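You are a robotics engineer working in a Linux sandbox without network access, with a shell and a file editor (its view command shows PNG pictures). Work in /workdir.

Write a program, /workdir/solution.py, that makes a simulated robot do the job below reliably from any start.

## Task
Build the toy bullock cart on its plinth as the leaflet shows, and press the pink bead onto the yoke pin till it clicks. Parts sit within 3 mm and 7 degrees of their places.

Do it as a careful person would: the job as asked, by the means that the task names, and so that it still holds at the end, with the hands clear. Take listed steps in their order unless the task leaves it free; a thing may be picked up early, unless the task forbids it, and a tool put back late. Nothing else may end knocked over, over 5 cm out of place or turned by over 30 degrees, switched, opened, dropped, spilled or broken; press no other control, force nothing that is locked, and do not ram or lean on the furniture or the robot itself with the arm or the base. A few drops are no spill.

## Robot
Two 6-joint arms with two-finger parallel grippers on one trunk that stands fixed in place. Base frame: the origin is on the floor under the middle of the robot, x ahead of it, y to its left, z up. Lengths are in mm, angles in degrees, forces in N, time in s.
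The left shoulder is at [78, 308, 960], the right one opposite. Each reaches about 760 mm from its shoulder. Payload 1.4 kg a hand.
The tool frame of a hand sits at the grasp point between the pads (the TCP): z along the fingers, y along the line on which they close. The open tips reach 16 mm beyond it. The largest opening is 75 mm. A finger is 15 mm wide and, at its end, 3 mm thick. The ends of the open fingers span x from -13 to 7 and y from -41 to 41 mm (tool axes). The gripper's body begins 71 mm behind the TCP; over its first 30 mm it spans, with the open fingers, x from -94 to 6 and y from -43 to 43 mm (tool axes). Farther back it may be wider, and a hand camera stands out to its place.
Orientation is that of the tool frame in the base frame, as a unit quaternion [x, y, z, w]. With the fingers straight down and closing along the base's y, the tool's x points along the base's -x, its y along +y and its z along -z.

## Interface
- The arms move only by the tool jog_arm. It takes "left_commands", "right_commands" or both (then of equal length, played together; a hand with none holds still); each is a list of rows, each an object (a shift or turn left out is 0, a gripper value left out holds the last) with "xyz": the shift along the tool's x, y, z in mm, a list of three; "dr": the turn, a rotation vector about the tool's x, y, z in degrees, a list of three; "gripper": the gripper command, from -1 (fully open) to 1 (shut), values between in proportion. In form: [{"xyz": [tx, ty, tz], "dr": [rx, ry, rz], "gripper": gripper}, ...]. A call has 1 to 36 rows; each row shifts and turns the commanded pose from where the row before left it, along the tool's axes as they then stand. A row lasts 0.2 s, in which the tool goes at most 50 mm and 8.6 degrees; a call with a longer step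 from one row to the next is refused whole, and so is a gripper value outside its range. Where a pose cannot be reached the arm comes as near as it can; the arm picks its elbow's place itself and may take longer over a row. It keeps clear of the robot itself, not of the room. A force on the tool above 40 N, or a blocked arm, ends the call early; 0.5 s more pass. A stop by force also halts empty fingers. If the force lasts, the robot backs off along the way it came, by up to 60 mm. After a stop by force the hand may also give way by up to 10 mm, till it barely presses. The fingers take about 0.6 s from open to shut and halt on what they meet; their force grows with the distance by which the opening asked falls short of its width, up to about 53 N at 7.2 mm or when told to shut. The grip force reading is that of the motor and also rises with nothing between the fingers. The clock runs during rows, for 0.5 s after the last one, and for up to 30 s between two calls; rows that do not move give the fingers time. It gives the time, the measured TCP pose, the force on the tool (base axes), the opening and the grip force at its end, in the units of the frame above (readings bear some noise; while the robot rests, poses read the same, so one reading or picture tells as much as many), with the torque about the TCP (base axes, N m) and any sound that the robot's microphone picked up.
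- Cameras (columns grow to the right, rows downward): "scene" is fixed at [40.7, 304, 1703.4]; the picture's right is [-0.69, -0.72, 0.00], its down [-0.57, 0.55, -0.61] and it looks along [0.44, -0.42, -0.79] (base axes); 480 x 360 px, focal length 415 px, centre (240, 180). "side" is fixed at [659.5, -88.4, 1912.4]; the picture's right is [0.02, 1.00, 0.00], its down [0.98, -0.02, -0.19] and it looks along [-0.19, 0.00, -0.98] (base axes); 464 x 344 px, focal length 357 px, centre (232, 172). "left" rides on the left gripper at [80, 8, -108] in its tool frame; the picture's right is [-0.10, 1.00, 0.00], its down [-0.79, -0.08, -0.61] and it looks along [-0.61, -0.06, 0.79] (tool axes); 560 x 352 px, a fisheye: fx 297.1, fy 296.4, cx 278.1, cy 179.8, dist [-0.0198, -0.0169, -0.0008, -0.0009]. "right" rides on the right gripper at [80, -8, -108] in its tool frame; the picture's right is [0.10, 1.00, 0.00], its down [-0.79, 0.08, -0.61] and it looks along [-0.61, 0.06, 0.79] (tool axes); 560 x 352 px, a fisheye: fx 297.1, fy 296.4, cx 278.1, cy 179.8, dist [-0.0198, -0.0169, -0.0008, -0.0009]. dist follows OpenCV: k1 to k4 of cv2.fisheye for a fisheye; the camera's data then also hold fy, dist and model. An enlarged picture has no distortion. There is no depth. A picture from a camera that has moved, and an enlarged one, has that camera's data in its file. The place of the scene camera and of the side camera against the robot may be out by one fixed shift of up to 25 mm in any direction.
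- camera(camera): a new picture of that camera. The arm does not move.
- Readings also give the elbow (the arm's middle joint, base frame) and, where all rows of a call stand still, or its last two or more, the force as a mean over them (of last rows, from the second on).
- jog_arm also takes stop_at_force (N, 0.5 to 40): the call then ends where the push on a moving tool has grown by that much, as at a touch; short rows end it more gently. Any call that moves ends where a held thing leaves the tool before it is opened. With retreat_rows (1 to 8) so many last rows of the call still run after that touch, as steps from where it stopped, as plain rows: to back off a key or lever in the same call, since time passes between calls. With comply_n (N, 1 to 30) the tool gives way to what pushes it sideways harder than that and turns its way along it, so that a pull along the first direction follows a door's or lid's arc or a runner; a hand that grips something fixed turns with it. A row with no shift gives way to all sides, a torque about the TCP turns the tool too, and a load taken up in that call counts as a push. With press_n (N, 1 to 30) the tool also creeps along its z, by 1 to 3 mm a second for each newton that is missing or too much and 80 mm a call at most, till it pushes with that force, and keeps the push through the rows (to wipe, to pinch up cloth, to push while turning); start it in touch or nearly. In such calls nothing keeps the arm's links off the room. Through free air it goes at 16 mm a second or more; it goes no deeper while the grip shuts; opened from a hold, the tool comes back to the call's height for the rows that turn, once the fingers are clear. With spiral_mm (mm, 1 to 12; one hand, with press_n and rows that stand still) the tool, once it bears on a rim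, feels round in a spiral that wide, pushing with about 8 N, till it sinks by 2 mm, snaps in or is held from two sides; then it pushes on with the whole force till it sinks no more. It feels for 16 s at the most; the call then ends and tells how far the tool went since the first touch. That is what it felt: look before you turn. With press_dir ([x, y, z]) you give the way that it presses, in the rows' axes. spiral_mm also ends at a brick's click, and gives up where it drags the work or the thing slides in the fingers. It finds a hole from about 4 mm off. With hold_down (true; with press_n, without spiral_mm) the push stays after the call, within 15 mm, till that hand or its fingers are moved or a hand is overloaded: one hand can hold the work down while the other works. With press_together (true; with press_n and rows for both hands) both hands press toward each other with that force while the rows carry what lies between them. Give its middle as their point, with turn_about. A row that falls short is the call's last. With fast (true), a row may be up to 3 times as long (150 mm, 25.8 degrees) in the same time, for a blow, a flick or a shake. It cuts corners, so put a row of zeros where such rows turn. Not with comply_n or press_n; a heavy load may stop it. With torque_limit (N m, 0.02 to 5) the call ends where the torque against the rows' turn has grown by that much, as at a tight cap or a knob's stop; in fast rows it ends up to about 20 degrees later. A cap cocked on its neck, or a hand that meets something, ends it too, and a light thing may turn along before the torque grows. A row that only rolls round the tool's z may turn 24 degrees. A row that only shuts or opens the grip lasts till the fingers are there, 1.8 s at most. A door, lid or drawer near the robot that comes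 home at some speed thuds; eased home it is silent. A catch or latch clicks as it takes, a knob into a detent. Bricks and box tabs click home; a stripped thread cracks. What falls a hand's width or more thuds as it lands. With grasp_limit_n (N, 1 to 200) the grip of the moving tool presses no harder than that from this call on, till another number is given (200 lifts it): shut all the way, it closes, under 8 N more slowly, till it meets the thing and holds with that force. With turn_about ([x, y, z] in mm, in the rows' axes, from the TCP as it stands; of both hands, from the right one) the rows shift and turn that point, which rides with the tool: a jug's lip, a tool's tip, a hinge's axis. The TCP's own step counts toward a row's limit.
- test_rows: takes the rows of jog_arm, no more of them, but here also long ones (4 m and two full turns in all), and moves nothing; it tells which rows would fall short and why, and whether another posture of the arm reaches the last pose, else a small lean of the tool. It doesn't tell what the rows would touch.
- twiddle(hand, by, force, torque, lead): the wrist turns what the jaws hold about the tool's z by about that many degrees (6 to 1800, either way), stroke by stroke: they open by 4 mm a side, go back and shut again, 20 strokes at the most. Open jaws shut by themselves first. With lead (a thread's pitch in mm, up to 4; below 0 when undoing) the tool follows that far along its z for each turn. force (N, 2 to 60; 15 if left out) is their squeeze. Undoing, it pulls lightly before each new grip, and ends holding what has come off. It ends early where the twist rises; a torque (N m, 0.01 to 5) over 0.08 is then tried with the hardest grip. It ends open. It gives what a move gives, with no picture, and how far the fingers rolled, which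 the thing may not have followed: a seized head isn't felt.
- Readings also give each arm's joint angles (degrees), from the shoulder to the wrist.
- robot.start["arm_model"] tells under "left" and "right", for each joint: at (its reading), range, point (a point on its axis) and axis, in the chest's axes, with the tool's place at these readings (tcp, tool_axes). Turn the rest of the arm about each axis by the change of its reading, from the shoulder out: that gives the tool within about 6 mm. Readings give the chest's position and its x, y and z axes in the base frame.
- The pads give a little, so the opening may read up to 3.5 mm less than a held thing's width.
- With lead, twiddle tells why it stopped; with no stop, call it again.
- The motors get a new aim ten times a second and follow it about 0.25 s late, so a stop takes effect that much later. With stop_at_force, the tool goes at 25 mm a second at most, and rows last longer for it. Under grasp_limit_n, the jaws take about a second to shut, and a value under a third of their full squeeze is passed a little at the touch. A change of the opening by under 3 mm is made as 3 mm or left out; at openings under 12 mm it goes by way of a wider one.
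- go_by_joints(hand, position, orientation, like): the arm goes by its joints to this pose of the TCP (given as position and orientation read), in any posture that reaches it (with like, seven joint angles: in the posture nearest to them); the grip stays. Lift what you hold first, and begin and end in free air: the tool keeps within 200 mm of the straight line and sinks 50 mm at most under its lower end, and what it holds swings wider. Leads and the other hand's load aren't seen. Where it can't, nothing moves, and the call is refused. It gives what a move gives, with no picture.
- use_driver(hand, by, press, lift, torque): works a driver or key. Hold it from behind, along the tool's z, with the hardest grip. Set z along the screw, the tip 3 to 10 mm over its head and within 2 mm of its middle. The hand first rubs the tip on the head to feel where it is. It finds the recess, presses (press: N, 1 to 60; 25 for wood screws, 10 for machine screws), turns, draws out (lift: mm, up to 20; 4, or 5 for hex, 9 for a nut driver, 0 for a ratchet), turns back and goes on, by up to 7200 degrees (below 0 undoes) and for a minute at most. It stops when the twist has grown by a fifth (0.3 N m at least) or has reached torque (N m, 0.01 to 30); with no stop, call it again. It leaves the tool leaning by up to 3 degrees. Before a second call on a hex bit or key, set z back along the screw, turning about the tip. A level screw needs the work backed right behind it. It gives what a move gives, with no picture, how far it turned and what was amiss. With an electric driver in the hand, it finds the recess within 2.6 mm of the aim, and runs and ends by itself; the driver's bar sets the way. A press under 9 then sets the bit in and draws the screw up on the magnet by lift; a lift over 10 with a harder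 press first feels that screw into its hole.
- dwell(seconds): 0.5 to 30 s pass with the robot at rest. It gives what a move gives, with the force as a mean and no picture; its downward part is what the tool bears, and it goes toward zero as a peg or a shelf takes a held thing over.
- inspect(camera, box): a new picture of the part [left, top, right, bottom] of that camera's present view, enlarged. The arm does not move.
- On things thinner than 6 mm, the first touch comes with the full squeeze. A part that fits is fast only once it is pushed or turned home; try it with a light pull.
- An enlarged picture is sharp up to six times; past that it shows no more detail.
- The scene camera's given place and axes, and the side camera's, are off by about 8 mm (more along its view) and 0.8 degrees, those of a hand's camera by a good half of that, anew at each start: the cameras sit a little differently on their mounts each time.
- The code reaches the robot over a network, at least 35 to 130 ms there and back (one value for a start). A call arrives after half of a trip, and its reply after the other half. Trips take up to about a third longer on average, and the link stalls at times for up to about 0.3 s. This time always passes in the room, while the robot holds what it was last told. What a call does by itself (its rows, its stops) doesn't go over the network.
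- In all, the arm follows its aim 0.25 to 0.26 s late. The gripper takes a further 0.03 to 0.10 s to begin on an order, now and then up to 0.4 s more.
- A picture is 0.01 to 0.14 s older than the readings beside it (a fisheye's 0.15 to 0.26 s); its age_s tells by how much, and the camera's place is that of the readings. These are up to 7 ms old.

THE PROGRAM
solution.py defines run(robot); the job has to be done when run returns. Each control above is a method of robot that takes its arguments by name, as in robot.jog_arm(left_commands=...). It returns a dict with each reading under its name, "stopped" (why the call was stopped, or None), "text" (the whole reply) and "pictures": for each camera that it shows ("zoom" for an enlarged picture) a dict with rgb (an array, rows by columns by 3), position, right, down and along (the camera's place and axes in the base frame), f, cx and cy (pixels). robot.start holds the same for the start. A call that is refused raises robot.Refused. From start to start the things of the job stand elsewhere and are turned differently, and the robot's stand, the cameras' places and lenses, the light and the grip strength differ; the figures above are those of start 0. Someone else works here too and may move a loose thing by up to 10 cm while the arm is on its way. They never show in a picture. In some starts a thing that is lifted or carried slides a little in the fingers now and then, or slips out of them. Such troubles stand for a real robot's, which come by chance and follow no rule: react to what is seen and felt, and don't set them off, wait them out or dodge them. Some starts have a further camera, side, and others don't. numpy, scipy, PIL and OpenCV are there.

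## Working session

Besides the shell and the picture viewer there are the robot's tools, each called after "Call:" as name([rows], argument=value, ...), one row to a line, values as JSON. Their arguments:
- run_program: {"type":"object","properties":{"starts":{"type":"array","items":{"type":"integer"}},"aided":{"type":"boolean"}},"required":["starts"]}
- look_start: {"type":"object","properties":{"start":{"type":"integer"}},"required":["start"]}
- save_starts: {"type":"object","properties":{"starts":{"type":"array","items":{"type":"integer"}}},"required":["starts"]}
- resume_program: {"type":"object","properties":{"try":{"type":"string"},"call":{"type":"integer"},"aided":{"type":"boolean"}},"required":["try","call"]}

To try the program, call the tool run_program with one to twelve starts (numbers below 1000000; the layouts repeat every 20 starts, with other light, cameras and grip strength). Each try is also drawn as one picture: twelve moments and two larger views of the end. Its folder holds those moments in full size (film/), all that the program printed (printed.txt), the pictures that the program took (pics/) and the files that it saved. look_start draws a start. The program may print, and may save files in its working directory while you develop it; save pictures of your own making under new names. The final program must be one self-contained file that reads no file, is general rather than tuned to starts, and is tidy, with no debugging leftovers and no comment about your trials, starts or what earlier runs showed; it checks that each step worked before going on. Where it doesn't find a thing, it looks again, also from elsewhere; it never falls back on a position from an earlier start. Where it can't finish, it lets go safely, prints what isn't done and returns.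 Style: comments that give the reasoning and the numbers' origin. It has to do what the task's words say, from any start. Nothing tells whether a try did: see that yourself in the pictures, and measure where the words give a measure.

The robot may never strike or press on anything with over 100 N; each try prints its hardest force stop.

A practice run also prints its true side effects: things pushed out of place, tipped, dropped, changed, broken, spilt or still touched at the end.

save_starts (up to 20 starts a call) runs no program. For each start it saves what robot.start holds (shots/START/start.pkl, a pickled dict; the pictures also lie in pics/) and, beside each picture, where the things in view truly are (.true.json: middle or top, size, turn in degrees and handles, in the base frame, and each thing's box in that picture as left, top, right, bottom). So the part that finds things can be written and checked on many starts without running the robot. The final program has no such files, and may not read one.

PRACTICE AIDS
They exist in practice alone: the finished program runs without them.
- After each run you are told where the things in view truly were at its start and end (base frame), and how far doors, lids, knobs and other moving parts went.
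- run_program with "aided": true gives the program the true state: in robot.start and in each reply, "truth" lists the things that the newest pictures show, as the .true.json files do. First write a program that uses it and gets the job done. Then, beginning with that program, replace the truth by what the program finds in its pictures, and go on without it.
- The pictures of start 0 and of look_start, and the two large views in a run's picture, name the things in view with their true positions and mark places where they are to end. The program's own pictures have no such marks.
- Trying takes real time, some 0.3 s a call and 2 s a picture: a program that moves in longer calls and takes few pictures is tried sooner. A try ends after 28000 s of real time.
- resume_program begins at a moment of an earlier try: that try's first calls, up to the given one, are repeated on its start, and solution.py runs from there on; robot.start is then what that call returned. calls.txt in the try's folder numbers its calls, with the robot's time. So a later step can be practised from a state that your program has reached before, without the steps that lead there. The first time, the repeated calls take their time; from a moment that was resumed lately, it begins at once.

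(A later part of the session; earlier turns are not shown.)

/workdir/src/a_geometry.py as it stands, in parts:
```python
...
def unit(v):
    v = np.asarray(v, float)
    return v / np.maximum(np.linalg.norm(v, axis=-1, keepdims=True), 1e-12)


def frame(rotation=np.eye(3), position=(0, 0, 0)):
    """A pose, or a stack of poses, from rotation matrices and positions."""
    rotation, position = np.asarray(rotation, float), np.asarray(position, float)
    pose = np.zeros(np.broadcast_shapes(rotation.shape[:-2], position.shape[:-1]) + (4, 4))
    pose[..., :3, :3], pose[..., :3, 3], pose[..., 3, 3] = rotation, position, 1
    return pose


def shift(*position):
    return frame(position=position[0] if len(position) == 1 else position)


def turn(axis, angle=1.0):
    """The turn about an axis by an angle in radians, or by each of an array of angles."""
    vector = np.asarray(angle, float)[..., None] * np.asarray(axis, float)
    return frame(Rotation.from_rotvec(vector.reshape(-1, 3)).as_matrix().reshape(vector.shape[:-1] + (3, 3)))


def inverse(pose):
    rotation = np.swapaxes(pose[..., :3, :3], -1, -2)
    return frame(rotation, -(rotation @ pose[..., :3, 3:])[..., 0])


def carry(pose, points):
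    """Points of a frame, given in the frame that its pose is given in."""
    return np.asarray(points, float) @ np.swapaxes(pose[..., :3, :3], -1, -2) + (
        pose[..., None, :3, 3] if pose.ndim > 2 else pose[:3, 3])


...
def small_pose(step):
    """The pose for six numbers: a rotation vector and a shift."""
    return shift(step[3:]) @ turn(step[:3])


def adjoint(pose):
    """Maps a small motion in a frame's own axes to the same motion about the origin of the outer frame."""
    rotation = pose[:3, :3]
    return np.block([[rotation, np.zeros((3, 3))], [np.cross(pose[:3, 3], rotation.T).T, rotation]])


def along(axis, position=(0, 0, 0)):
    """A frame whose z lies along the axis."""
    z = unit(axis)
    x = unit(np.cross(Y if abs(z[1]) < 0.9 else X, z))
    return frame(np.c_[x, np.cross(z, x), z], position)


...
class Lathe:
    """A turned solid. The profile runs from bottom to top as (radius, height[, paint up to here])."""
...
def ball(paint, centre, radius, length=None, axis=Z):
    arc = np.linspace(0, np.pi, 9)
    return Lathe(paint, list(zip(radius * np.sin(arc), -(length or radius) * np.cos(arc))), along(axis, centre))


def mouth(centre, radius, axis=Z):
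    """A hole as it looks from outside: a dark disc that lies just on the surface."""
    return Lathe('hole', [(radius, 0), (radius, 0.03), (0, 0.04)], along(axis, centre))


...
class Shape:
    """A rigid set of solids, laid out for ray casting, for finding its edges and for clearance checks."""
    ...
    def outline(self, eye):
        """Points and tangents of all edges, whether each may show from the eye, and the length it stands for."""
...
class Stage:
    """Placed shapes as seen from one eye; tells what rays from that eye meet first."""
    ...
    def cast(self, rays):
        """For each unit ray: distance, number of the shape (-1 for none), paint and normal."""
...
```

View /workdir/v/a.png

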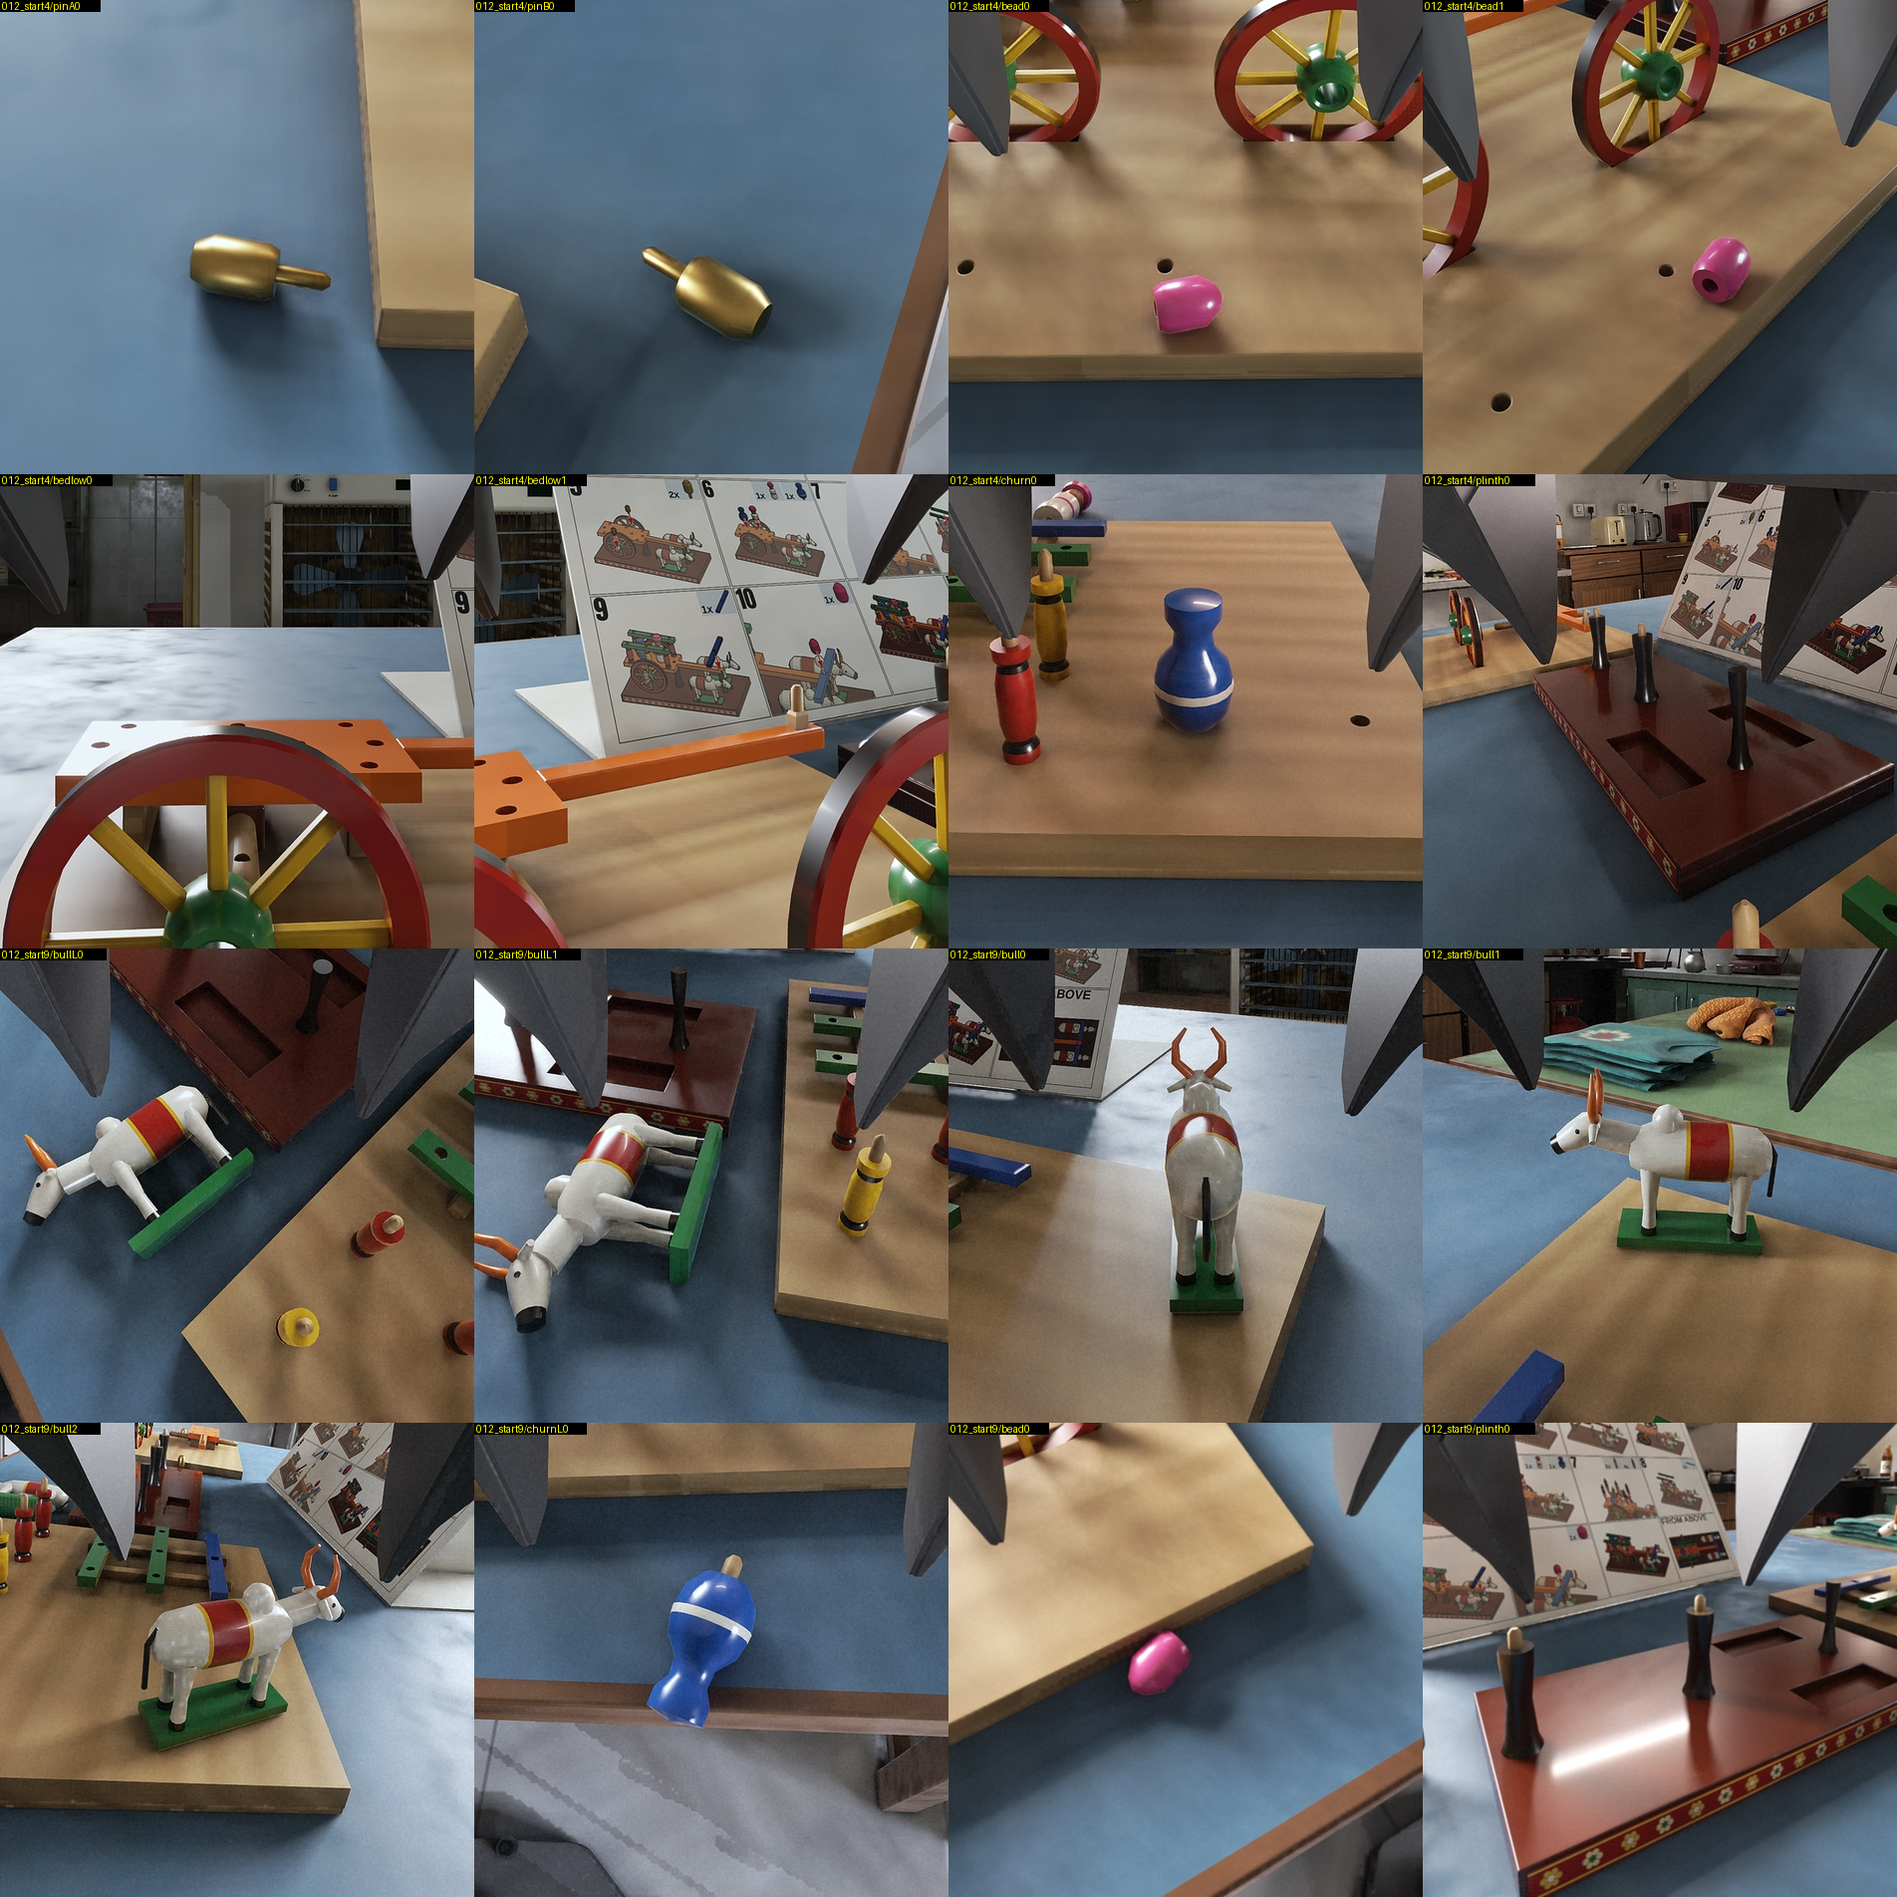

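```bash
cd /workdir/src && cat > b_parts.py <<'EOF'


# ---------------------------------------------------------------- what things look like
# Sizes in mm, measured in enlarged pictures of the parts.

# Usual colour (RGB), and how much brightness and hue vary with the light (as logarithms).
PAINTS = {
    'unknown': (90, 90, 90, 1.2, 0.6),
    'table': (85, 118, 145, 0.35, 0.12),
    'tray': (180, 140, 88, 0.3, 0.08),
    'maroon': (88, 40, 34, 0.4, 0.15),
    'black': (35, 31, 30, 0.5, 0.15),
    'hole': (45, 25, 15, 0.5, 0.4),
    'peg': (185, 145, 100, 0.35, 0.1),
    'orange': (235, 125, 45, 0.25, 0.2),
    'red': (165, 45, 32, 0.3, 0.25),
    'yellow': (200, 155, 30, 0.3, 0.25),
    'green': (48, 108, 50, 0.35, 0.2),
    'blue': (48, 75, 155, 0.35, 0.2),
    'pink': (205, 75, 130, 0.3, 0.2),
    'white': (175, 170, 160, 0.35, 0.1),
    'brass': (135, 110, 52, 0.5, 0.2),
    'skin': (160, 88, 45, 0.3, 0.15),
    'grey': (80, 78, 78, 0.6, 0.08),
}
PAINT_NUMBER = {name: number for number, name in enumerate(PAINTS)}

TABLE_TOP = 740
TRAY_HEIGHT = 16
SLAB, POST_TOP = ~16.0, ~65.0          # heights of the plinth's top and of its posts
POCKET_X, POCKET_Y, POCKET_FLOOR = ~63.0, ~38.0, ~11.0
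BED_X = ~-71.0                        # where the middle of the bed lies on the plinth
PEG_X = ~51.0                         # the plinth's pegs, from the middle of the bed
DECK = ~10.0                          # thickness of the bed
STAKE_X, STAKE_Y, RIDER_X = ~45.0, ~23.0, ~22.0
AXLE_Z, PIN_Y = ~-7.0, ~59.0            # the axle's height, and the cross holes in it
HUB, BOLSTER = ~10.0, ~30.0             # half the length of a hub, and of the block that it rests against
YOKE_X, POLE_TOP, SEAT_TOP = ~172.0, ~8.0, ~16.0
STAKE_TOP = ~42.0


def peg(length, radius=2.5):
    """The profile of a peg with a pointed end, up to the shoulder at height 0."""
    return [(0, -length, 'peg'), (~0.8, -length, 'peg'), (radius, ~2.5 - length, 'peg'), (radius, 0, 'peg')]


def plinth_shape():
    long, wide, half_x, half_y = 138, 64, ~35.0, ~14.0
    back, front = POCKET_X - half_x, POCKET_X + half_x
    solids = [box('maroon', (-long, back), (-wide, wide), (0, SLAB)), box('maroon', (front, long), (-wide, wide), (0, SLAB)),
              box('maroon', (back, front), (-wide, wide), (0, POCKET_FLOOR))]
    for ys in ((-wide, -POCKET_Y - half_y), (half_y - POCKET_Y, POCKET_Y - half_y), (POCKET_Y + half_y, wide)):
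        solids.append(box('maroon', (back, front), ys, (POCKET_FLOOR, SLAB)))
    for x in (BED_X - PEG_X, BED_X + PEG_X):
        solids.append(Lathe('black', [(~10.0, SLAB), (~8.0, ~22.0), (~6.0, ~42.0), (~7.5, ~58.0), (~7.0, POST_TOP),
                                      (~2.5, POST_TOP), (~2.5, ~72.0, 'peg'), (~0.8, 75, 'peg'), (0, 75, 'peg')], shift(x, 0, 0)))
    solids.append(Lathe('black', [(~7.0, SLAB), (~5.0, ~22.0), (~3.5, ~42.0), (~4.5, ~58.0), (~4.5, POST_TOP), (0, POST_TOP)],
                        shift(~94.0, 0, 0)))
    return Shape(solids, 1.5, 3)


def bed_shape():
    long, wide, pole, block, seat, stub = ~56.0, ~30.0, ~5.0, ~7.0, ~3.2, ~5.0
    tip = ~26.0
    solids = [box('orange', (-long, long), (-wide, wide), (0, DECK)),
              box('orange', (long, 234 - long), (-pole, pole), (0, POLE_TOP)),
              box('maroon', (-block, block), (-BOLSTER, BOLSTER), (~-14.0, 0)),
              box('peg', (YOKE_X - seat, YOKE_X + seat), (-seat, seat), (POLE_TOP, SEAT_TOP)),
              Lathe('peg', [(~2.5, SEAT_TOP), (~2.5, ~24.0), (~1.0, tip), (0, tip)], shift(YOKE_X, 0, 0))]
    for side in (1, -1):
        solids += [Lathe('peg', [(stub, BOLSTER), (stub, ~68.0), (~3.0, 71), (0, 71)], along(side * Y, (0, 0, AXLE_Z))),
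                   mouth((0, side * PIN_Y, AXLE_Z + stub - 0.1), ~2.3)]
        solids += [mouth((x, y, DECK), ~3.0) for x, y in ((side * PEG_X, 0), (side * RIDER_X, 0), (0, side * STAKE_Y),
                                                        (STAKE_X, side * STAKE_Y), (-STAKE_X, side * STAKE_Y))]
    return Shape(solids)


def wheel_shape():
    inner, side, tyre, outer, bore, nose, belly = ~33.0, ~5.0, ~3.5, ~41.5, ~5.5, ~8.0, ~11.0
    shoulder, lip = ~4.0, ~40.5
    solids = [Lathe('red', [(inner, -side), (lip, -side), (outer, -tyre), (outer, tyre, 'black'), (lip, side), (inner, side),
                            (inner, -side)]),
              Lathe('green', [(bore, -HUB), (nose, -HUB), (belly, -shoulder), (belly, shoulder), (nose, HUB), (bore, HUB),
                              (bore, -HUB)])]
    for angle in np.arange(8) * 45 * DEG:
        way = np.array([np.cos(angle), np.sin(angle), 0])
        solids.append(rod('yellow', 10 * way, inner * way, ~2.0))
    return Shape(solids, 1.5)


def linchpin_shape():
    pin, length, top = ~2.0, ~12.0, ~18.0
    return Shape([Lathe('brass', [(0, -length), (~0.8, -length), (pin, ~-10.0), (pin, 0), (~4.5, 0), (~6.0, ~3.0), (~6.0, ~13.0),
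                                  (~4.0, top), (0, top)])], 0.6, 1.5)


def stake_shape(paint):
    return Shape([Lathe(paint, peg(9) + [
        (~5.5, 0), (~5.5, ~3.5), (~4.2, ~7.0, 'black'), (~5.6, ~14.0), (~5.6, ~29.0), (~4.6, ~35.0), (~4.6, ~38.0, 'black'),
        (~5.5, ~39.0), (~5.5, STAKE_TOP), (~2.4, STAKE_TOP), (~2.4, ~49.0, 'peg'), (~0.7, 52, 'peg'), (0, 52, 'peg')])], 0.8, 2)


def churn_shape():
    return Shape([Lathe('blue', peg(9) + [
        (~7.0, 0), (~12.0, ~6.0), (~14.0, ~15.0), (~14.0, ~18.0, 'white'), (~12.0, ~24.0), (~6.0, ~32.0), (~6.0, ~36.0),
        (~9.0, ~43.0), (~8.5, ~46.0), (0, 47)])])


def driver_shape():
    top = ~60.0
    return Shape([Lathe('white', peg(9) + [
        (~11.0, 0), (~12.0, ~6.0), (~10.0, ~20.0), (~10.0, ~23.0, 'pink'), (~11.0, ~32.0), (~5.0, ~39.0), (~7.5, ~43.0, 'skin'),
        (~7.0, ~50.0, 'skin'), (~10.0, ~50.0, 'pink'), (~11.0, ~54.0, 'pink'), (~6.0, top, 'pink'), (0, top, 'pink')])])


def bead_shape():
    top = ~18.0
    return Shape([Lathe('pink', [(0, 0), (~2.7, 0, 'hole'), (~6.0, 0), (~7.7, ~5.0), (~7.7, ~11.0), (~6.0, ~15.5), (~2.5, top),
                                 (0, top)])], 0.6, 1.5)


def rail_shape():
    return Shape([box('green', (-56, 56), (-6, 6), (0, 8))] + [mouth((x, 0, 8), ~3.2) for x in (-STAKE_X, 0, STAKE_X)])


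def yoke_shape():
    long, wide, high, hole = ~56.0, ~6.0, ~8.0, ~3.6
    return Shape([box('blue', (-long, long), (-wide, wide), (0, high)), box('hole', (-hole, hole), (-hole, hole), (high, high + 0.04))])


def bullock_shape():
    long, wide, base, back = ~33.0, ~13.0, ~6.0, ~49.0
    solids = [box('green', (-long, long), (-wide, wide), (0, base)),
              Lathe('white', [(0, ~-37.0), (~8.0, ~-35.0), (~12.5, ~-29.0), (~13.5, ~-19.0), (~13.5, ~-17.5, 'yellow'),
                              (~13.5, ~0.5, 'red'), (~13.5, ~2.0, 'yellow'), (~13.5, ~13.0), (~11.0, ~21.0), (0, ~27.0)],
                    along(X, (0, 0, back))),
              ball('white', (~11.0, 0, ~62.0), ~8.0),
              rod('white', (~22.0, 0, ~52.0), (~42.0, 0, ~59.0), ~8.0, ~6.5),
              Lathe('white', [(0, ~-3.0), (~6.0, 0), (~8.0, ~7.0), (~4.5, ~20.0), (~4.0, ~24.0, 'black'), (0, 24, 'black')],
                    along((1, 0, ~-0.4), (~42.0, 0, ~61.0))),
              rod('black', (~-39.0, 0, ~50.0), (~-39.0, 0, ~28.0), 1.3)]
    for side in (1, -1):
        horn = [(~43.0, side * ~4.0, ~66.0), (~43.0, side * ~11.0, ~72.0), (~43.0, side * ~11.0, ~79.0), (~43.0, side * ~6.0, 85)]
        solids += [rod('orange', horn[i], horn[i + 1], 2.6 - 0.6 * i, 2 - 0.6 * i) for i in range(3)]
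        solids += [Lathe('white', [(~3.5, base), (~3.3, ~10.0, 'black'), (~3.0, ~20.0), (~5.5, 42)], shift(x, side * ~6.5, 0))
                   for x in (~18.0, ~-22.0)]
    return Shape(solids, 1.3)


# The trays: origin in the middle of the top; x runs from the near edge to the far one.
LEFT_HOLES = [(~-110.0, ~65.0), (~-110.0, ~0.0)]
RIGHT_HOLES = [(~-85.0, ~-55.0), (~-85.0, ~-110.0)]
BED_AT = (~65.0, ~70.0, ~19.0)
WHEEL_AT = (~-50.0, ~72.0, ~29.0)
STAKE_AT = (~-100.0, ~100.0)
RAIL_AT = (~0.0, ~70.0, ~8.0)
YOKE_AT = ~90.0


def left_tray_shape():
    deep, wide = ~140.0, ~135.0
    solids = [box('tray', (-deep, deep), (-wide, wide), (-TRAY_HEIGHT, 0))] + [mouth((x, y, 0), ~2.4) for x, y in LEFT_HOLES]
    long, apart, thick = ~30.0, ~36.0, ~3.0
    solids += [box('tray', (BED_AT[0] - long, BED_AT[0] + long), (y - thick, y + thick), (0, BED_AT[2]))
               for y in (BED_AT[1] - apart, BED_AT[1] + apart)]
    return Shape(solids, 2, 4)


def right_tray_shape():
    deep, wide = ~135.0, ~135.0
    solids = [box('tray', (-deep, deep), (-wide, wide), (-TRAY_HEIGHT, 0))] + [mouth((x, y, 0), ~3.0) for x, y in RIGHT_HOLES]
    apart, thick = ~23.0, ~4.0
    solids += [box('tray', (~-15.0, ~100.0), (y - thick, y + thick), (0, RAIL_AT[2])) for y in (RAIL_AT[1] - apart, RAIL_AT[1] + apart)]
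    return Shape(solids, 2, 4)
EOF
cat > c_sight.py <<'EOF'


# ---------------------------------------------------------------- belief: where things are, and how sure that is

class Node:
    """A frame that hangs on a parent frame. Its uncertain numbers are a slice of the belief's state."""

    def __init__(self, belief, name, shape=None, size=6):
        self.belief, self.name, self.shape = belief, name, shape
        self.parent, self.local = None, np.eye(4)
        self.slots = slice(len(belief.spread), len(belief.spread) + size)
        belief.spread = np.pad(belief.spread, (0, size))
        belief.nodes.append(self)

    def pose(self):
        return self.local if self.parent is None else self.parent.pose() @ self.local

    def middle(self):
        return carry(self.pose(), self.shape.middle)

    def motion(self):
        """How each number of the state turns and shifts this frame (about the base frame's origin)."""
        motion = np.zeros((6, len(self.belief.spread))) if self.parent is None else self.parent.motion()
        motion[:, self.slots] += adjoint(self.pose())
        return motion

    def correct(self, step):
        self.local = self.local @ small_pose(step)

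    def put(self, parent, local, degrees, mm):
        """Forgets all that was known: the frame now stands at that pose on the parent, give or take so much."""
        self.parent, self.local = parent, local
        self.belief.spread[self.slots], self.belief.spread[:, self.slots] = 0, 0
        self.loosen(degrees, mm)

    def loosen(self, degrees, mm, about=None):
        """Allows for a chance turn and shift: one figure each, or three along the parent's axes."""
        if about is None:
            about = np.zeros(3) if self.shape is None else self.shape.middle
        axes = adjoint(frame(self.local[:3, :3].T, about)) * np.r_[np.ones(3) * degrees * DEG, np.ones(3) * mm]
        self.belief.spread[self.slots, self.slots] += axes @ axes.T

    def hand_over(self, parent):
        """Hangs the frame on another parent where it stands; what is known of its pose is kept."""
        pose, change = self.pose(), np.eye(len(self.belief.spread))
        motion = self.motion() - (0 if parent is None else parent.motion())
        change[self.slots] = adjoint(inverse(pose)) @ motion
        self.belief.spread = change @ self.belief.spread @ change.T
        self.parent, self.local = parent, pose if parent is None else inverse(parent.pose()) @ pose

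    def motion_against(self, other, point):
        """As motion, but relative to another frame and about a point."""
        return adjoint(shift(-point)) @ (self.motion() - (0 if other is None else other.motion()))

    def doubt(self, other, point):
        """The covariance of one of its points relative to another frame."""
        motion = self.motion_against(other, point)[3:]
        return motion @ self.belief.spread @ motion.T


def opponent(colours):
    """Logarithmic brightness, red against green and yellow against blue. Differences ignore a colour cast."""
    return np.log(colours + 12) @ np.array([[1 / 3, 1, 0.5], [1 / 3, -1, 0.5], [1 / 3, 0, -1]], np.float32)


PAINT_TABLE = np.array(list(PAINTS.values()), np.float32)
PAINT_COLOUR = opponent(PAINT_TABLE[:, :3])


class Picture:
    """An enlarged picture; those have no distortion."""

    def __init__(self, data, camera):
        self.camera, self.focal, self.centre = camera, data['f'], np.array([data['cx'], data['cy']]) - 0.5
        self.rgb = cv2.GaussianBlur(data['rgb'].astype(np.float32), (0, 0), 0.8)
        self.size = np.array(self.rgb.shape[1::-1])

    def project(self, points):
        """Pixels and depths of points."""
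        seen = carry(inverse(self.camera.pose()), points)
        return seen[..., :2] / np.maximum(seen[..., 2:], 1) * self.focal + self.centre, seen[..., 2]

    def rays(self, pixels):
        return unit(np.c_[(pixels - self.centre) / self.focal, np.ones(len(pixels))]) @ self.camera.pose()[:3, :3].T

    def holds(self, pixels, margin=0):
        return np.all((pixels >= margin) & (pixels <= self.size - 1 - margin), -1)

    def may_show(self, thing):
        pixel, depth = self.project(thing.middle())
        reach = thing.shape.reach
        return depth > -reach and (depth < 1.5 * reach or self.holds(pixel, -1.5 * self.focal * reach / depth))


def sample(image, pixels):
    pixels = pixels.astype(np.float32)
    return cv2.remap(image, pixels[..., 0], pixels[..., 1], cv2.INTER_LINEAR, borderMode=cv2.BORDER_REPLICATE)


class Edges:
    """The edge points of one thing that should show in a picture, with the paints on their two sides."""

    REACH = 9       # pixels searched on either side

    def __init__(self, picture, thing, stage, number, count):
        self.picture, self.thing, self.middle = picture, thing, thing.middle()
        pose, camera = thing.pose(), picture.camera.pose()
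        eye = camera[:3, 3]
        points, tangents, shows, lengths = thing.shape.outline(carry(inverse(pose), eye))
        index = np.flatnonzero(shows)
        points = carry(pose, points[index])
        pixels, depths = picture.project(points)
        runs = picture.project(points + 0.1 * tangents[index] @ pose[:3, :3].T)[0] - pixels
        lengths = 10 * np.linalg.norm(runs, axis=1) * lengths[index] * (picture.holds(pixels, 4) & (depths > 30))
        keep = thing.shape.lots[index] < lengths / max(3, lengths.sum() / count)
        index, points, pixels, depths = index[keep], points[keep], pixels[keep], depths[keep]
        normals = unit(runs[keep][:, ::-1] * [1, -1])

        # One ray through each point tells whether it is hidden, one on either side what lies there.
        hits = stage.cast(picture.rays(np.vstack([pixels, pixels - 1.3 * normals, pixels + 1.3 * normals])))
        distance, owner, paint, facing = (hit.reshape(3, len(points), *hit.shape[1:]) for hit in hits)
        behind = distance - np.linalg.norm(points - eye, axis=1)
        slack = 1 + 8 * depths / picture.focal
        own = (owner[1:] == number) & (abs(behind[1:]) < 2.5 * slack)
        differs = (paint[1] != paint[2]) | (dot(facing[1], facing[2]) < np.cos(28 * DEG)) | (own[0] != own[1])
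        keep = (behind[0] > -0.6) & own.any(0) & differs & np.all(own | (behind[1:] > -slack), 0)
        self.index, self.points, self.pixels, self.normals = index[keep], points[keep], pixels[keep], normals[keep]
        self.paints, self.scale = paint[1:, keep], picture.focal / depths[keep]
        self.outward = (own[0] * 1.0 - own[1])[keep]

        # How far each point moves along its normal, in pixels, as the thing turns about its middle and shifts.
        slope = np.c_[self.normals, -dot(self.normals, self.pixels - picture.centre) / picture.focal]
        slope = slope * self.scale[:, None] @ camera[:3, :3].T
        self.rows = np.c_[np.cross(self.points - self.middle, slope), slope]
        self.jump = PAINT_COLOUR[self.paints[1]] - PAINT_COLOUR[self.paints[0]]
        self.vary = np.sqrt((PAINT_TABLE[self.paints, 3:] ** 2).sum(0))
        self.plain = (self.paints[0] == self.paints[1])      # a mere crease may not show at all
        self.vary[self.plain] = 0.5, 0.15
        self.worth = np.where(self.plain, 0.25, 1.0)

    def __len__(self):
        return len(self.points)

    def likeness(self, jumps):
        """From 0 to 1: how like the expected edge these changes of colour are (points, candidates, 3)."""
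        hue, expected = jumps[..., 1:], self.jump[:, None, 1:]
        # Glare and shade wash hues out, so a good part of the expected change of hue is enough.
        share = np.clip(dot(hue, expected) / (dot(expected, expected) + 1e-6), 0.45, 1.1)
        miss = hue - share[..., None] * expected
        odd = dot(miss, miss) / self.vary[:, 1:] ** 2 + ((jumps[..., 0] - 0.8 * self.jump[:, :1]) / self.vary[:, :1]) ** 2
        strength = jumps[..., 0] ** 2 + 2 * dot(hue, hue)
        faint = 0.004 + 0.03 * (self.jump[:, :1] ** 2 + 2 * dot(expected, expected)) * (self.paints.min(0) > 0)[:, None]
        return strength / (strength + faint) / (1 + odd / 6) ** 3

    def measure(self):
        """Finds, along each normal, the places where the colour changes fastest."""
        offsets = np.arange(-self.REACH - 2, self.REACH + 3)
        line = self.pixels[:, None] + offsets[:, None] * self.normals[:, None]
        sideways = (self.normals[:, ::-1] * [1.2, -1.2])[:, None]
        colours = sum(sample(self.picture.rgb, line + k * sideways) for k in (-1, 0, 1)) / 3
        change = colours[:, 2:] - colours[:, :-2]
        grey = change.mean(-1, keepdims=True)
        change = np.linalg.norm(grey + 1.5 * (change - grey), axis=-1)
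        before, here, after = change[:, :-2], change[:, 1:-1], change[:, 2:]
        peak = (here > before) & (here >= after) & self.picture.holds(line[:, 2:-2], 2)
        self.places = offsets[2:-2] + peak * 0.5 * (after - before) / np.maximum(2 * here - before - after, 1e-6)
        colours = opponent(colours)
        self.weights = peak * self.likeness(colours[:, 4:] - colours[:, :-4])

    def evidence(self, move, blur):
        """What the edges found near the places expected after that move say, as information matrix and vector."""
        miss = self.places - (self.rows @ move)[:, None]
        chances = self.weights * np.exp(-0.5 * (miss / blur) ** 2)
        total = chances.sum(1)
        self.found, self.trust = dot(chances, self.places) / (total + 1e-9), total / (total + 0.08)
        self.support = self.trust @ self.worth / self.worth.sum()
        # The model's own faults don't average out, so many points count for no more than forty.
        weights = self.trust * np.sqrt(self.worth) / (0.25 * blur ** 2 + (0.12 * self.scale) ** 2) * min(1, 40 / len(self))
        return self.weigh(weights, self.found)

    def weigh(self, weights, offsets):
        # Blur makes an outline look a little too fat or too thin; that mustn't be taken for nearness.
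        rows = np.c_[self.rows, self.outward]
        matrix, vector = rows.T * weights @ rows, rows.T * weights @ offsets
        tie = matrix[:6, 6] / (matrix[6, 6] + 1 / 0.5 ** 2)
        return matrix[:6, :6] - np.outer(tie, matrix[6, :6]), vector[:6] - tie * vector[6]

    def search(self, spread):
        """Slides the whole outline over the picture, as far as that covariance (pixels) allows."""
        radius = min(3.5 * np.sqrt(np.linalg.eigvalsh(spread)[-1]) + 3, 200)
        step = np.clip(radius / 12, 1.5, max(1.5, np.ptp(self.pixels, axis=0).max() / 25, radius / 25))
        shifts = step * (np.argwhere(np.ones((2 * int(radius / step) + 1,) * 2)) - int(radius / step))
        far = dot(shifts @ np.linalg.inv(spread + np.eye(2) * step ** 2), shifts)
        shifts, far = shifts[far < 14], far[far < 14]
        colours = opponent(cv2.GaussianBlur(self.picture.rgb, (0, 0), 0.45 * step))
        pixels, across = self.pixels[:, None] + shifts, (0.7 * step + 1) * self.normals[:, None]
        scores = self.likeness(sample(colours, pixels + across) - sample(colours, pixels - across))
        scores = self.worth @ np.where(self.picture.holds(pixels), scores, 0.1) / self.worth.sum()
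        best = np.argmax(scores - 0.004 * far)
        return shifts[best], scores[best], step


class Belief:
    """One Kalman filter over the poses of all things, hands and cameras, fed with the edges in pictures."""

    def __init__(self):
        self.nodes, self.spread = [], np.zeros((0, 0))
        self.scenery = []       # all that has a shape and a known place

    def correct(self, step):
        for node in self.nodes:
            if step[node.slots].any():
                node.correct(step[node.slots])

    def remember(self):
        return [(node, dict(vars(node))) for node in self.nodes], self.spread.copy()

    def restore(self, memory):
        for node, state in memory[0]:
            vars(node).update(state)
        self.spread = memory[1].copy()

    def edges(self, picture, things, count):
        shown = [thing for thing in self.scenery if picture.may_show(thing)]
        stage = Stage([(thing.shape, thing.pose()) for thing in shown], picture.camera.pose()[:3, 3])
        edges = [Edges(picture, thing, stage, shown.index(thing), count) for thing in things if thing in shown]
        return [e for e in edges if e.worth.sum() >= 8]

    def track(self, picture, things, rounds=3):
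        """Corrects the belief by a picture. Returns, for each thing that should show, the share of its edges found."""
        moved = self.rough_fit(picture, things)
        edges = []
        for blurs in [(4, 4, 3, 2.5, 2), (3, 2, 1.6, 1.3)][3 - rounds:] + [(1.6, 1.2, 1.2, 1.2)]:
            edges = self.edges(picture, things, 350)
            if not edges:
                self.correct(-moved)
                return {}
            for e in edges:
                e.measure()
            motion = np.vstack([e.thing.motion_against(picture.camera, e.middle) for e in edges])
            reach = self.spread @ motion.T
            spread, start, move = motion @ reach, -motion @ moved, np.zeros(len(motion))
            for blur in blurs:
                matrix, vector = np.zeros_like(spread), np.zeros_like(move)
                for k, e in enumerate(edges):
                    own = slice(6 * k, 6 * k + 6)
                    evidence = e.evidence(move[own], blur)
                    if e.support > 0.4:
                        matrix[own, own], vector[own] = evidence
                gain = np.linalg.inv(np.eye(len(move)) + matrix @ spread)
                pull = gain @ (vector - matrix @ start)
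                move = start + spread @ pull
            self.correct(reach @ pull - moved)
            moved = reach @ pull
        self.spread = self.spread - reach @ gain @ matrix @ reach.T
        self.spread = (self.spread + self.spread.T) / 2
        self.last_edges = edges
        return {e.thing: e.support for e in edges}

    def rough_fit(self, picture, things):
        """Brings each outline to within a few pixels, the plainest first. Returns the step made in the state."""
        moved, spread = np.zeros(len(self.spread)), self.spread
        edges = sorted(self.edges(picture, things, 200), key=lambda e: -e.worth.sum() * np.ptp(e.pixels, axis=0).min())
        for e in edges:
            if moved.any():
                e = next(iter(self.edges(picture, [e.thing], 200)), None)
                if e is None:
                    continue
            point = e.points.mean(0)
            pixels = picture.project(point + np.vstack([np.zeros(3), np.eye(3)]))[0]
            motion = (pixels[1:] - pixels[0]).T @ e.thing.motion_against(picture.camera, point)[3:]
            doubt = motion @ spread @ motion.T
            if np.trace(doubt) < 3 ** 2:
                continue
            offset, score, step = e.search(doubt)
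            if score > 0.22:
                # Straight edges tell nothing along themselves, so the shift is fed in edge by edge.
                matrix, vector = e.weigh(e.worth * 3 / e.worth.sum() / step ** 2, e.normals @ offset)
                motion = e.thing.motion_against(picture.camera, e.middle)
                reach = spread @ motion.T
                gain = reach @ np.linalg.inv(np.eye(6) + matrix @ motion @ reach)
                spread = spread - gain @ matrix @ reach.T
                self.correct(gain @ vector)
                moved += gain @ vector
        return moved
EOF
cd /workdir && cat > dev.py <<'EOF'
"""dev loader: concatenates src/*.py (tunable numbers marked with ~) into one namespace"""
import re,glob,pickle,json,os,numpy as np,cv2
NUM=re.compile(r'~(-?\d+\.\d+)')
def source(upto='z'):
    return ''.join(NUM.sub(r'\1',open(f).read()) for f in sorted(glob.glob('/workdir/src/*.py')) if os.path.basename(f)[0]<=upto)
def load(upto='z'):
    open('/tmp/sol_%s.py'%upto,'w').write(source(upto))
    ns={}; exec(compile(source(upto),'/tmp/sol_%s.py'%upto,'exec'),ns); return ns
def pk(f): return pickle.load(open(f if f.endswith('.pkl') else f+'.pkl','rb'))
def truth(s):
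    th={}
    for f in glob.glob(f'/workdir/shots/{s%20}/pics/*.true.json'):
        for t in json.load(open(f))['things']: th[(t['name'],tuple(t['centre']))]=t
    return list(th.values())
def overlay(B,pic,things=None,scale=2,flip=True,edges=None,crop=None,found=True):
    im=cv2.resize(np.clip(getattr(pic,'raw',pic.rgb),0,255).astype(np.uint8),None,fx=scale,fy=scale,interpolation=cv2.INTER_CUBIC)
    if edges is None: edges=B.edges(pic,things or B.scenery,1500)
    for e in edges:
        tr=np.ones(len(e))
        if found and len(e):
            e.measure(); e.evidence(np.zeros(6),1.2); tr=e.trust
        for p,t in zip(e.pixels,tr):
            cv2.circle(im,tuple(int(v) for v in ((p+.5)*scale-.5)*16),int(16*max(0.7,scale*.5)),(0,255,255) if t>.5 else (255,0,255),-1,cv2.LINE_AA,4)
    if crop is not None:
        p=np.vstack([e.pixels for e in edges if e.thing in crop] or [np.array([[0,0],[50,50]])])*scale; lo=np.maximum(p.min(0)-20,0).astype(int); hi=(p.max(0)+20).astype(int); im=im[lo[1]:hi[1],lo[0]:hi[0]]
    return np.ascontiguousarray(im[::-1,::-1]) if flip else im
def sheet(ims,out,cols,cell=None,names=None):
    if cell: ims=[cv2.resize(i,None,fx=cell/max(i.shape[:2]),fy=cell/max(i.shape[:2]),interpolation=cv2.INTER_AREA) for i in ims]
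    w=max(i.shape[1] for i in ims);h=max(i.shape[0] for i in ims);R=(len(ims)+cols-1)//cols
    T=np.zeros((h*R,w*cols,3),np.uint8)
    for k,i in enumerate(ims):
        y,x=k//cols*h,k%cols*w; T[y:y+i.shape[0],x:x+i.shape[1]]=i
        if names: cv2.putText(T,str(names[k]),(x+3,y+14),0,.5,(0,0,0),3); cv2.putText(T,str(names[k]),(x+3,y+14),0,.5,(255,255,0),1)
    cv2.imwrite('/workdir/v/'+out+'.png',T[...,::-1])
EOF
cat > /tmp/t1.py <<'EOF'
import sys,time; sys.path.insert(0,'/workdir')
from dev import *
globals().update(load('c'))
def picT(p):
    R=np.c_[p['right'],p['down'],p['along']]; return frame(Rotation.from_matrix(R).as_matrix(),p['position'])
t=time.time(); S={n:globals()[n+'_shape']() for n in 'plinth bed wheel linchpin churn driver bead rail yoke bullock left_tray right_tray'.split()}; print(time.time()-t,{n:(len(s.points),len(s.creases)) for n,s in S.items()})
ims=[];names=[]
for n in 'bedtop_0 bedtop_3 bedside_0 bedside_3 wheel_0 wheel2_0 plinthL_0 plinthR_0 plinthR_1'.split():
    B=Belief(); cam=Node(B,'cam')
    def add(n,T,deg,mm):
        b=Node(B,n,S[n]); b.put(None,T,deg,mm); B.scenery.append(b); return b
    bed=add('bed',shift(610,218+61,775)@turn(Z,-90*DEG),1,2)
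    for y in (156,281): add('wheel',shift(495,y,785)@turn(Y,90*DEG),2,1)
    add('plinth',shift(581,-77,740)@turn(Z,-90*DEG),.5,1)
    tray=add('left_tray',shift(545,209,756),.5,(5,5,.1))
    tab=Node(B,'table',Shape([box('table',(300,1000),(-800,800),(700,740))],50,50)); B.scenery.append(tab)
    d=pk('runs/004_start0/'+n); cam.put(None,picT(d['pic']),3,8)
    pic=Picture(d['pic'],cam); t=time.time()
    r=B.track(pic,B.scenery[:-1]); print(n,round(time.time()-t,2),{k.name:round(v,2) for k,v in r.items()})
    ims.append(overlay(B,pic,B.scenery[:-1]));names.append(n)
sheet(ims,'a',3,620,names)
EOF
python3 /tmp/t1.py
```

```text
0.0942983627319336 {'plinth': (13428, 3079), 'bed': (5422, 2084), 'wheel': (2186, 1426), 'linchpin': (435, 273), 'churn': (627, 607), 'driver': (807, 681), 'bead': (443, 342), 'rail': (998, 588), 'yoke': (1020, 588), 'bullock': (3142, 1511), 'left_tray': (11842, 1508), 'right_tray': (11656, 1672)}
bedtop_0 0.18 {'bed': np.float64(0.71), 'wheel': np.float64(0.56), 'left_tray': np.float64(0.76)}
bedtop_3 0.12 {'bed': np.float64(0.16), 'wheel': np.float64(0.5), 'left_tray': np.float64(0.78)}
bedside_0 0.15 {'bed': np.float64(0.48), 'wheel': np.float64(0.09), 'left_tray': np.float64(0.56)}
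bedside_3 0.15 {'bed': np.float64(0.15), 'wheel': np.float64(0.46), 'left_tray': np.float64(0.52)}
wheel_0 0.18 {'bed': np.float64(0.55), 'wheel': np.float64(0.54), 'left_tray': np.float64(0.75)}
wheel2_0 0.16 {'bed': np.float64(0.48), 'wheel': np.float64(0.0), 'plinth': np.float64(0.56), 'left_tray': np.float64(0.42)}
plinthL_0 0.13 {'bed': np.float64(0.67), 'wheel': np.float64(0.52), 'plinth': np.float64(0.68), 'left_tray': np.float64(0.73)}
plinthR_0 0.09 {'bed': np.float64(0.76), 'plinth': np.float64(0.7), 'left_tray': np.float64(0.19)}
plinthR_1 0.05 {'plinth': np.float64(0.7)}
```

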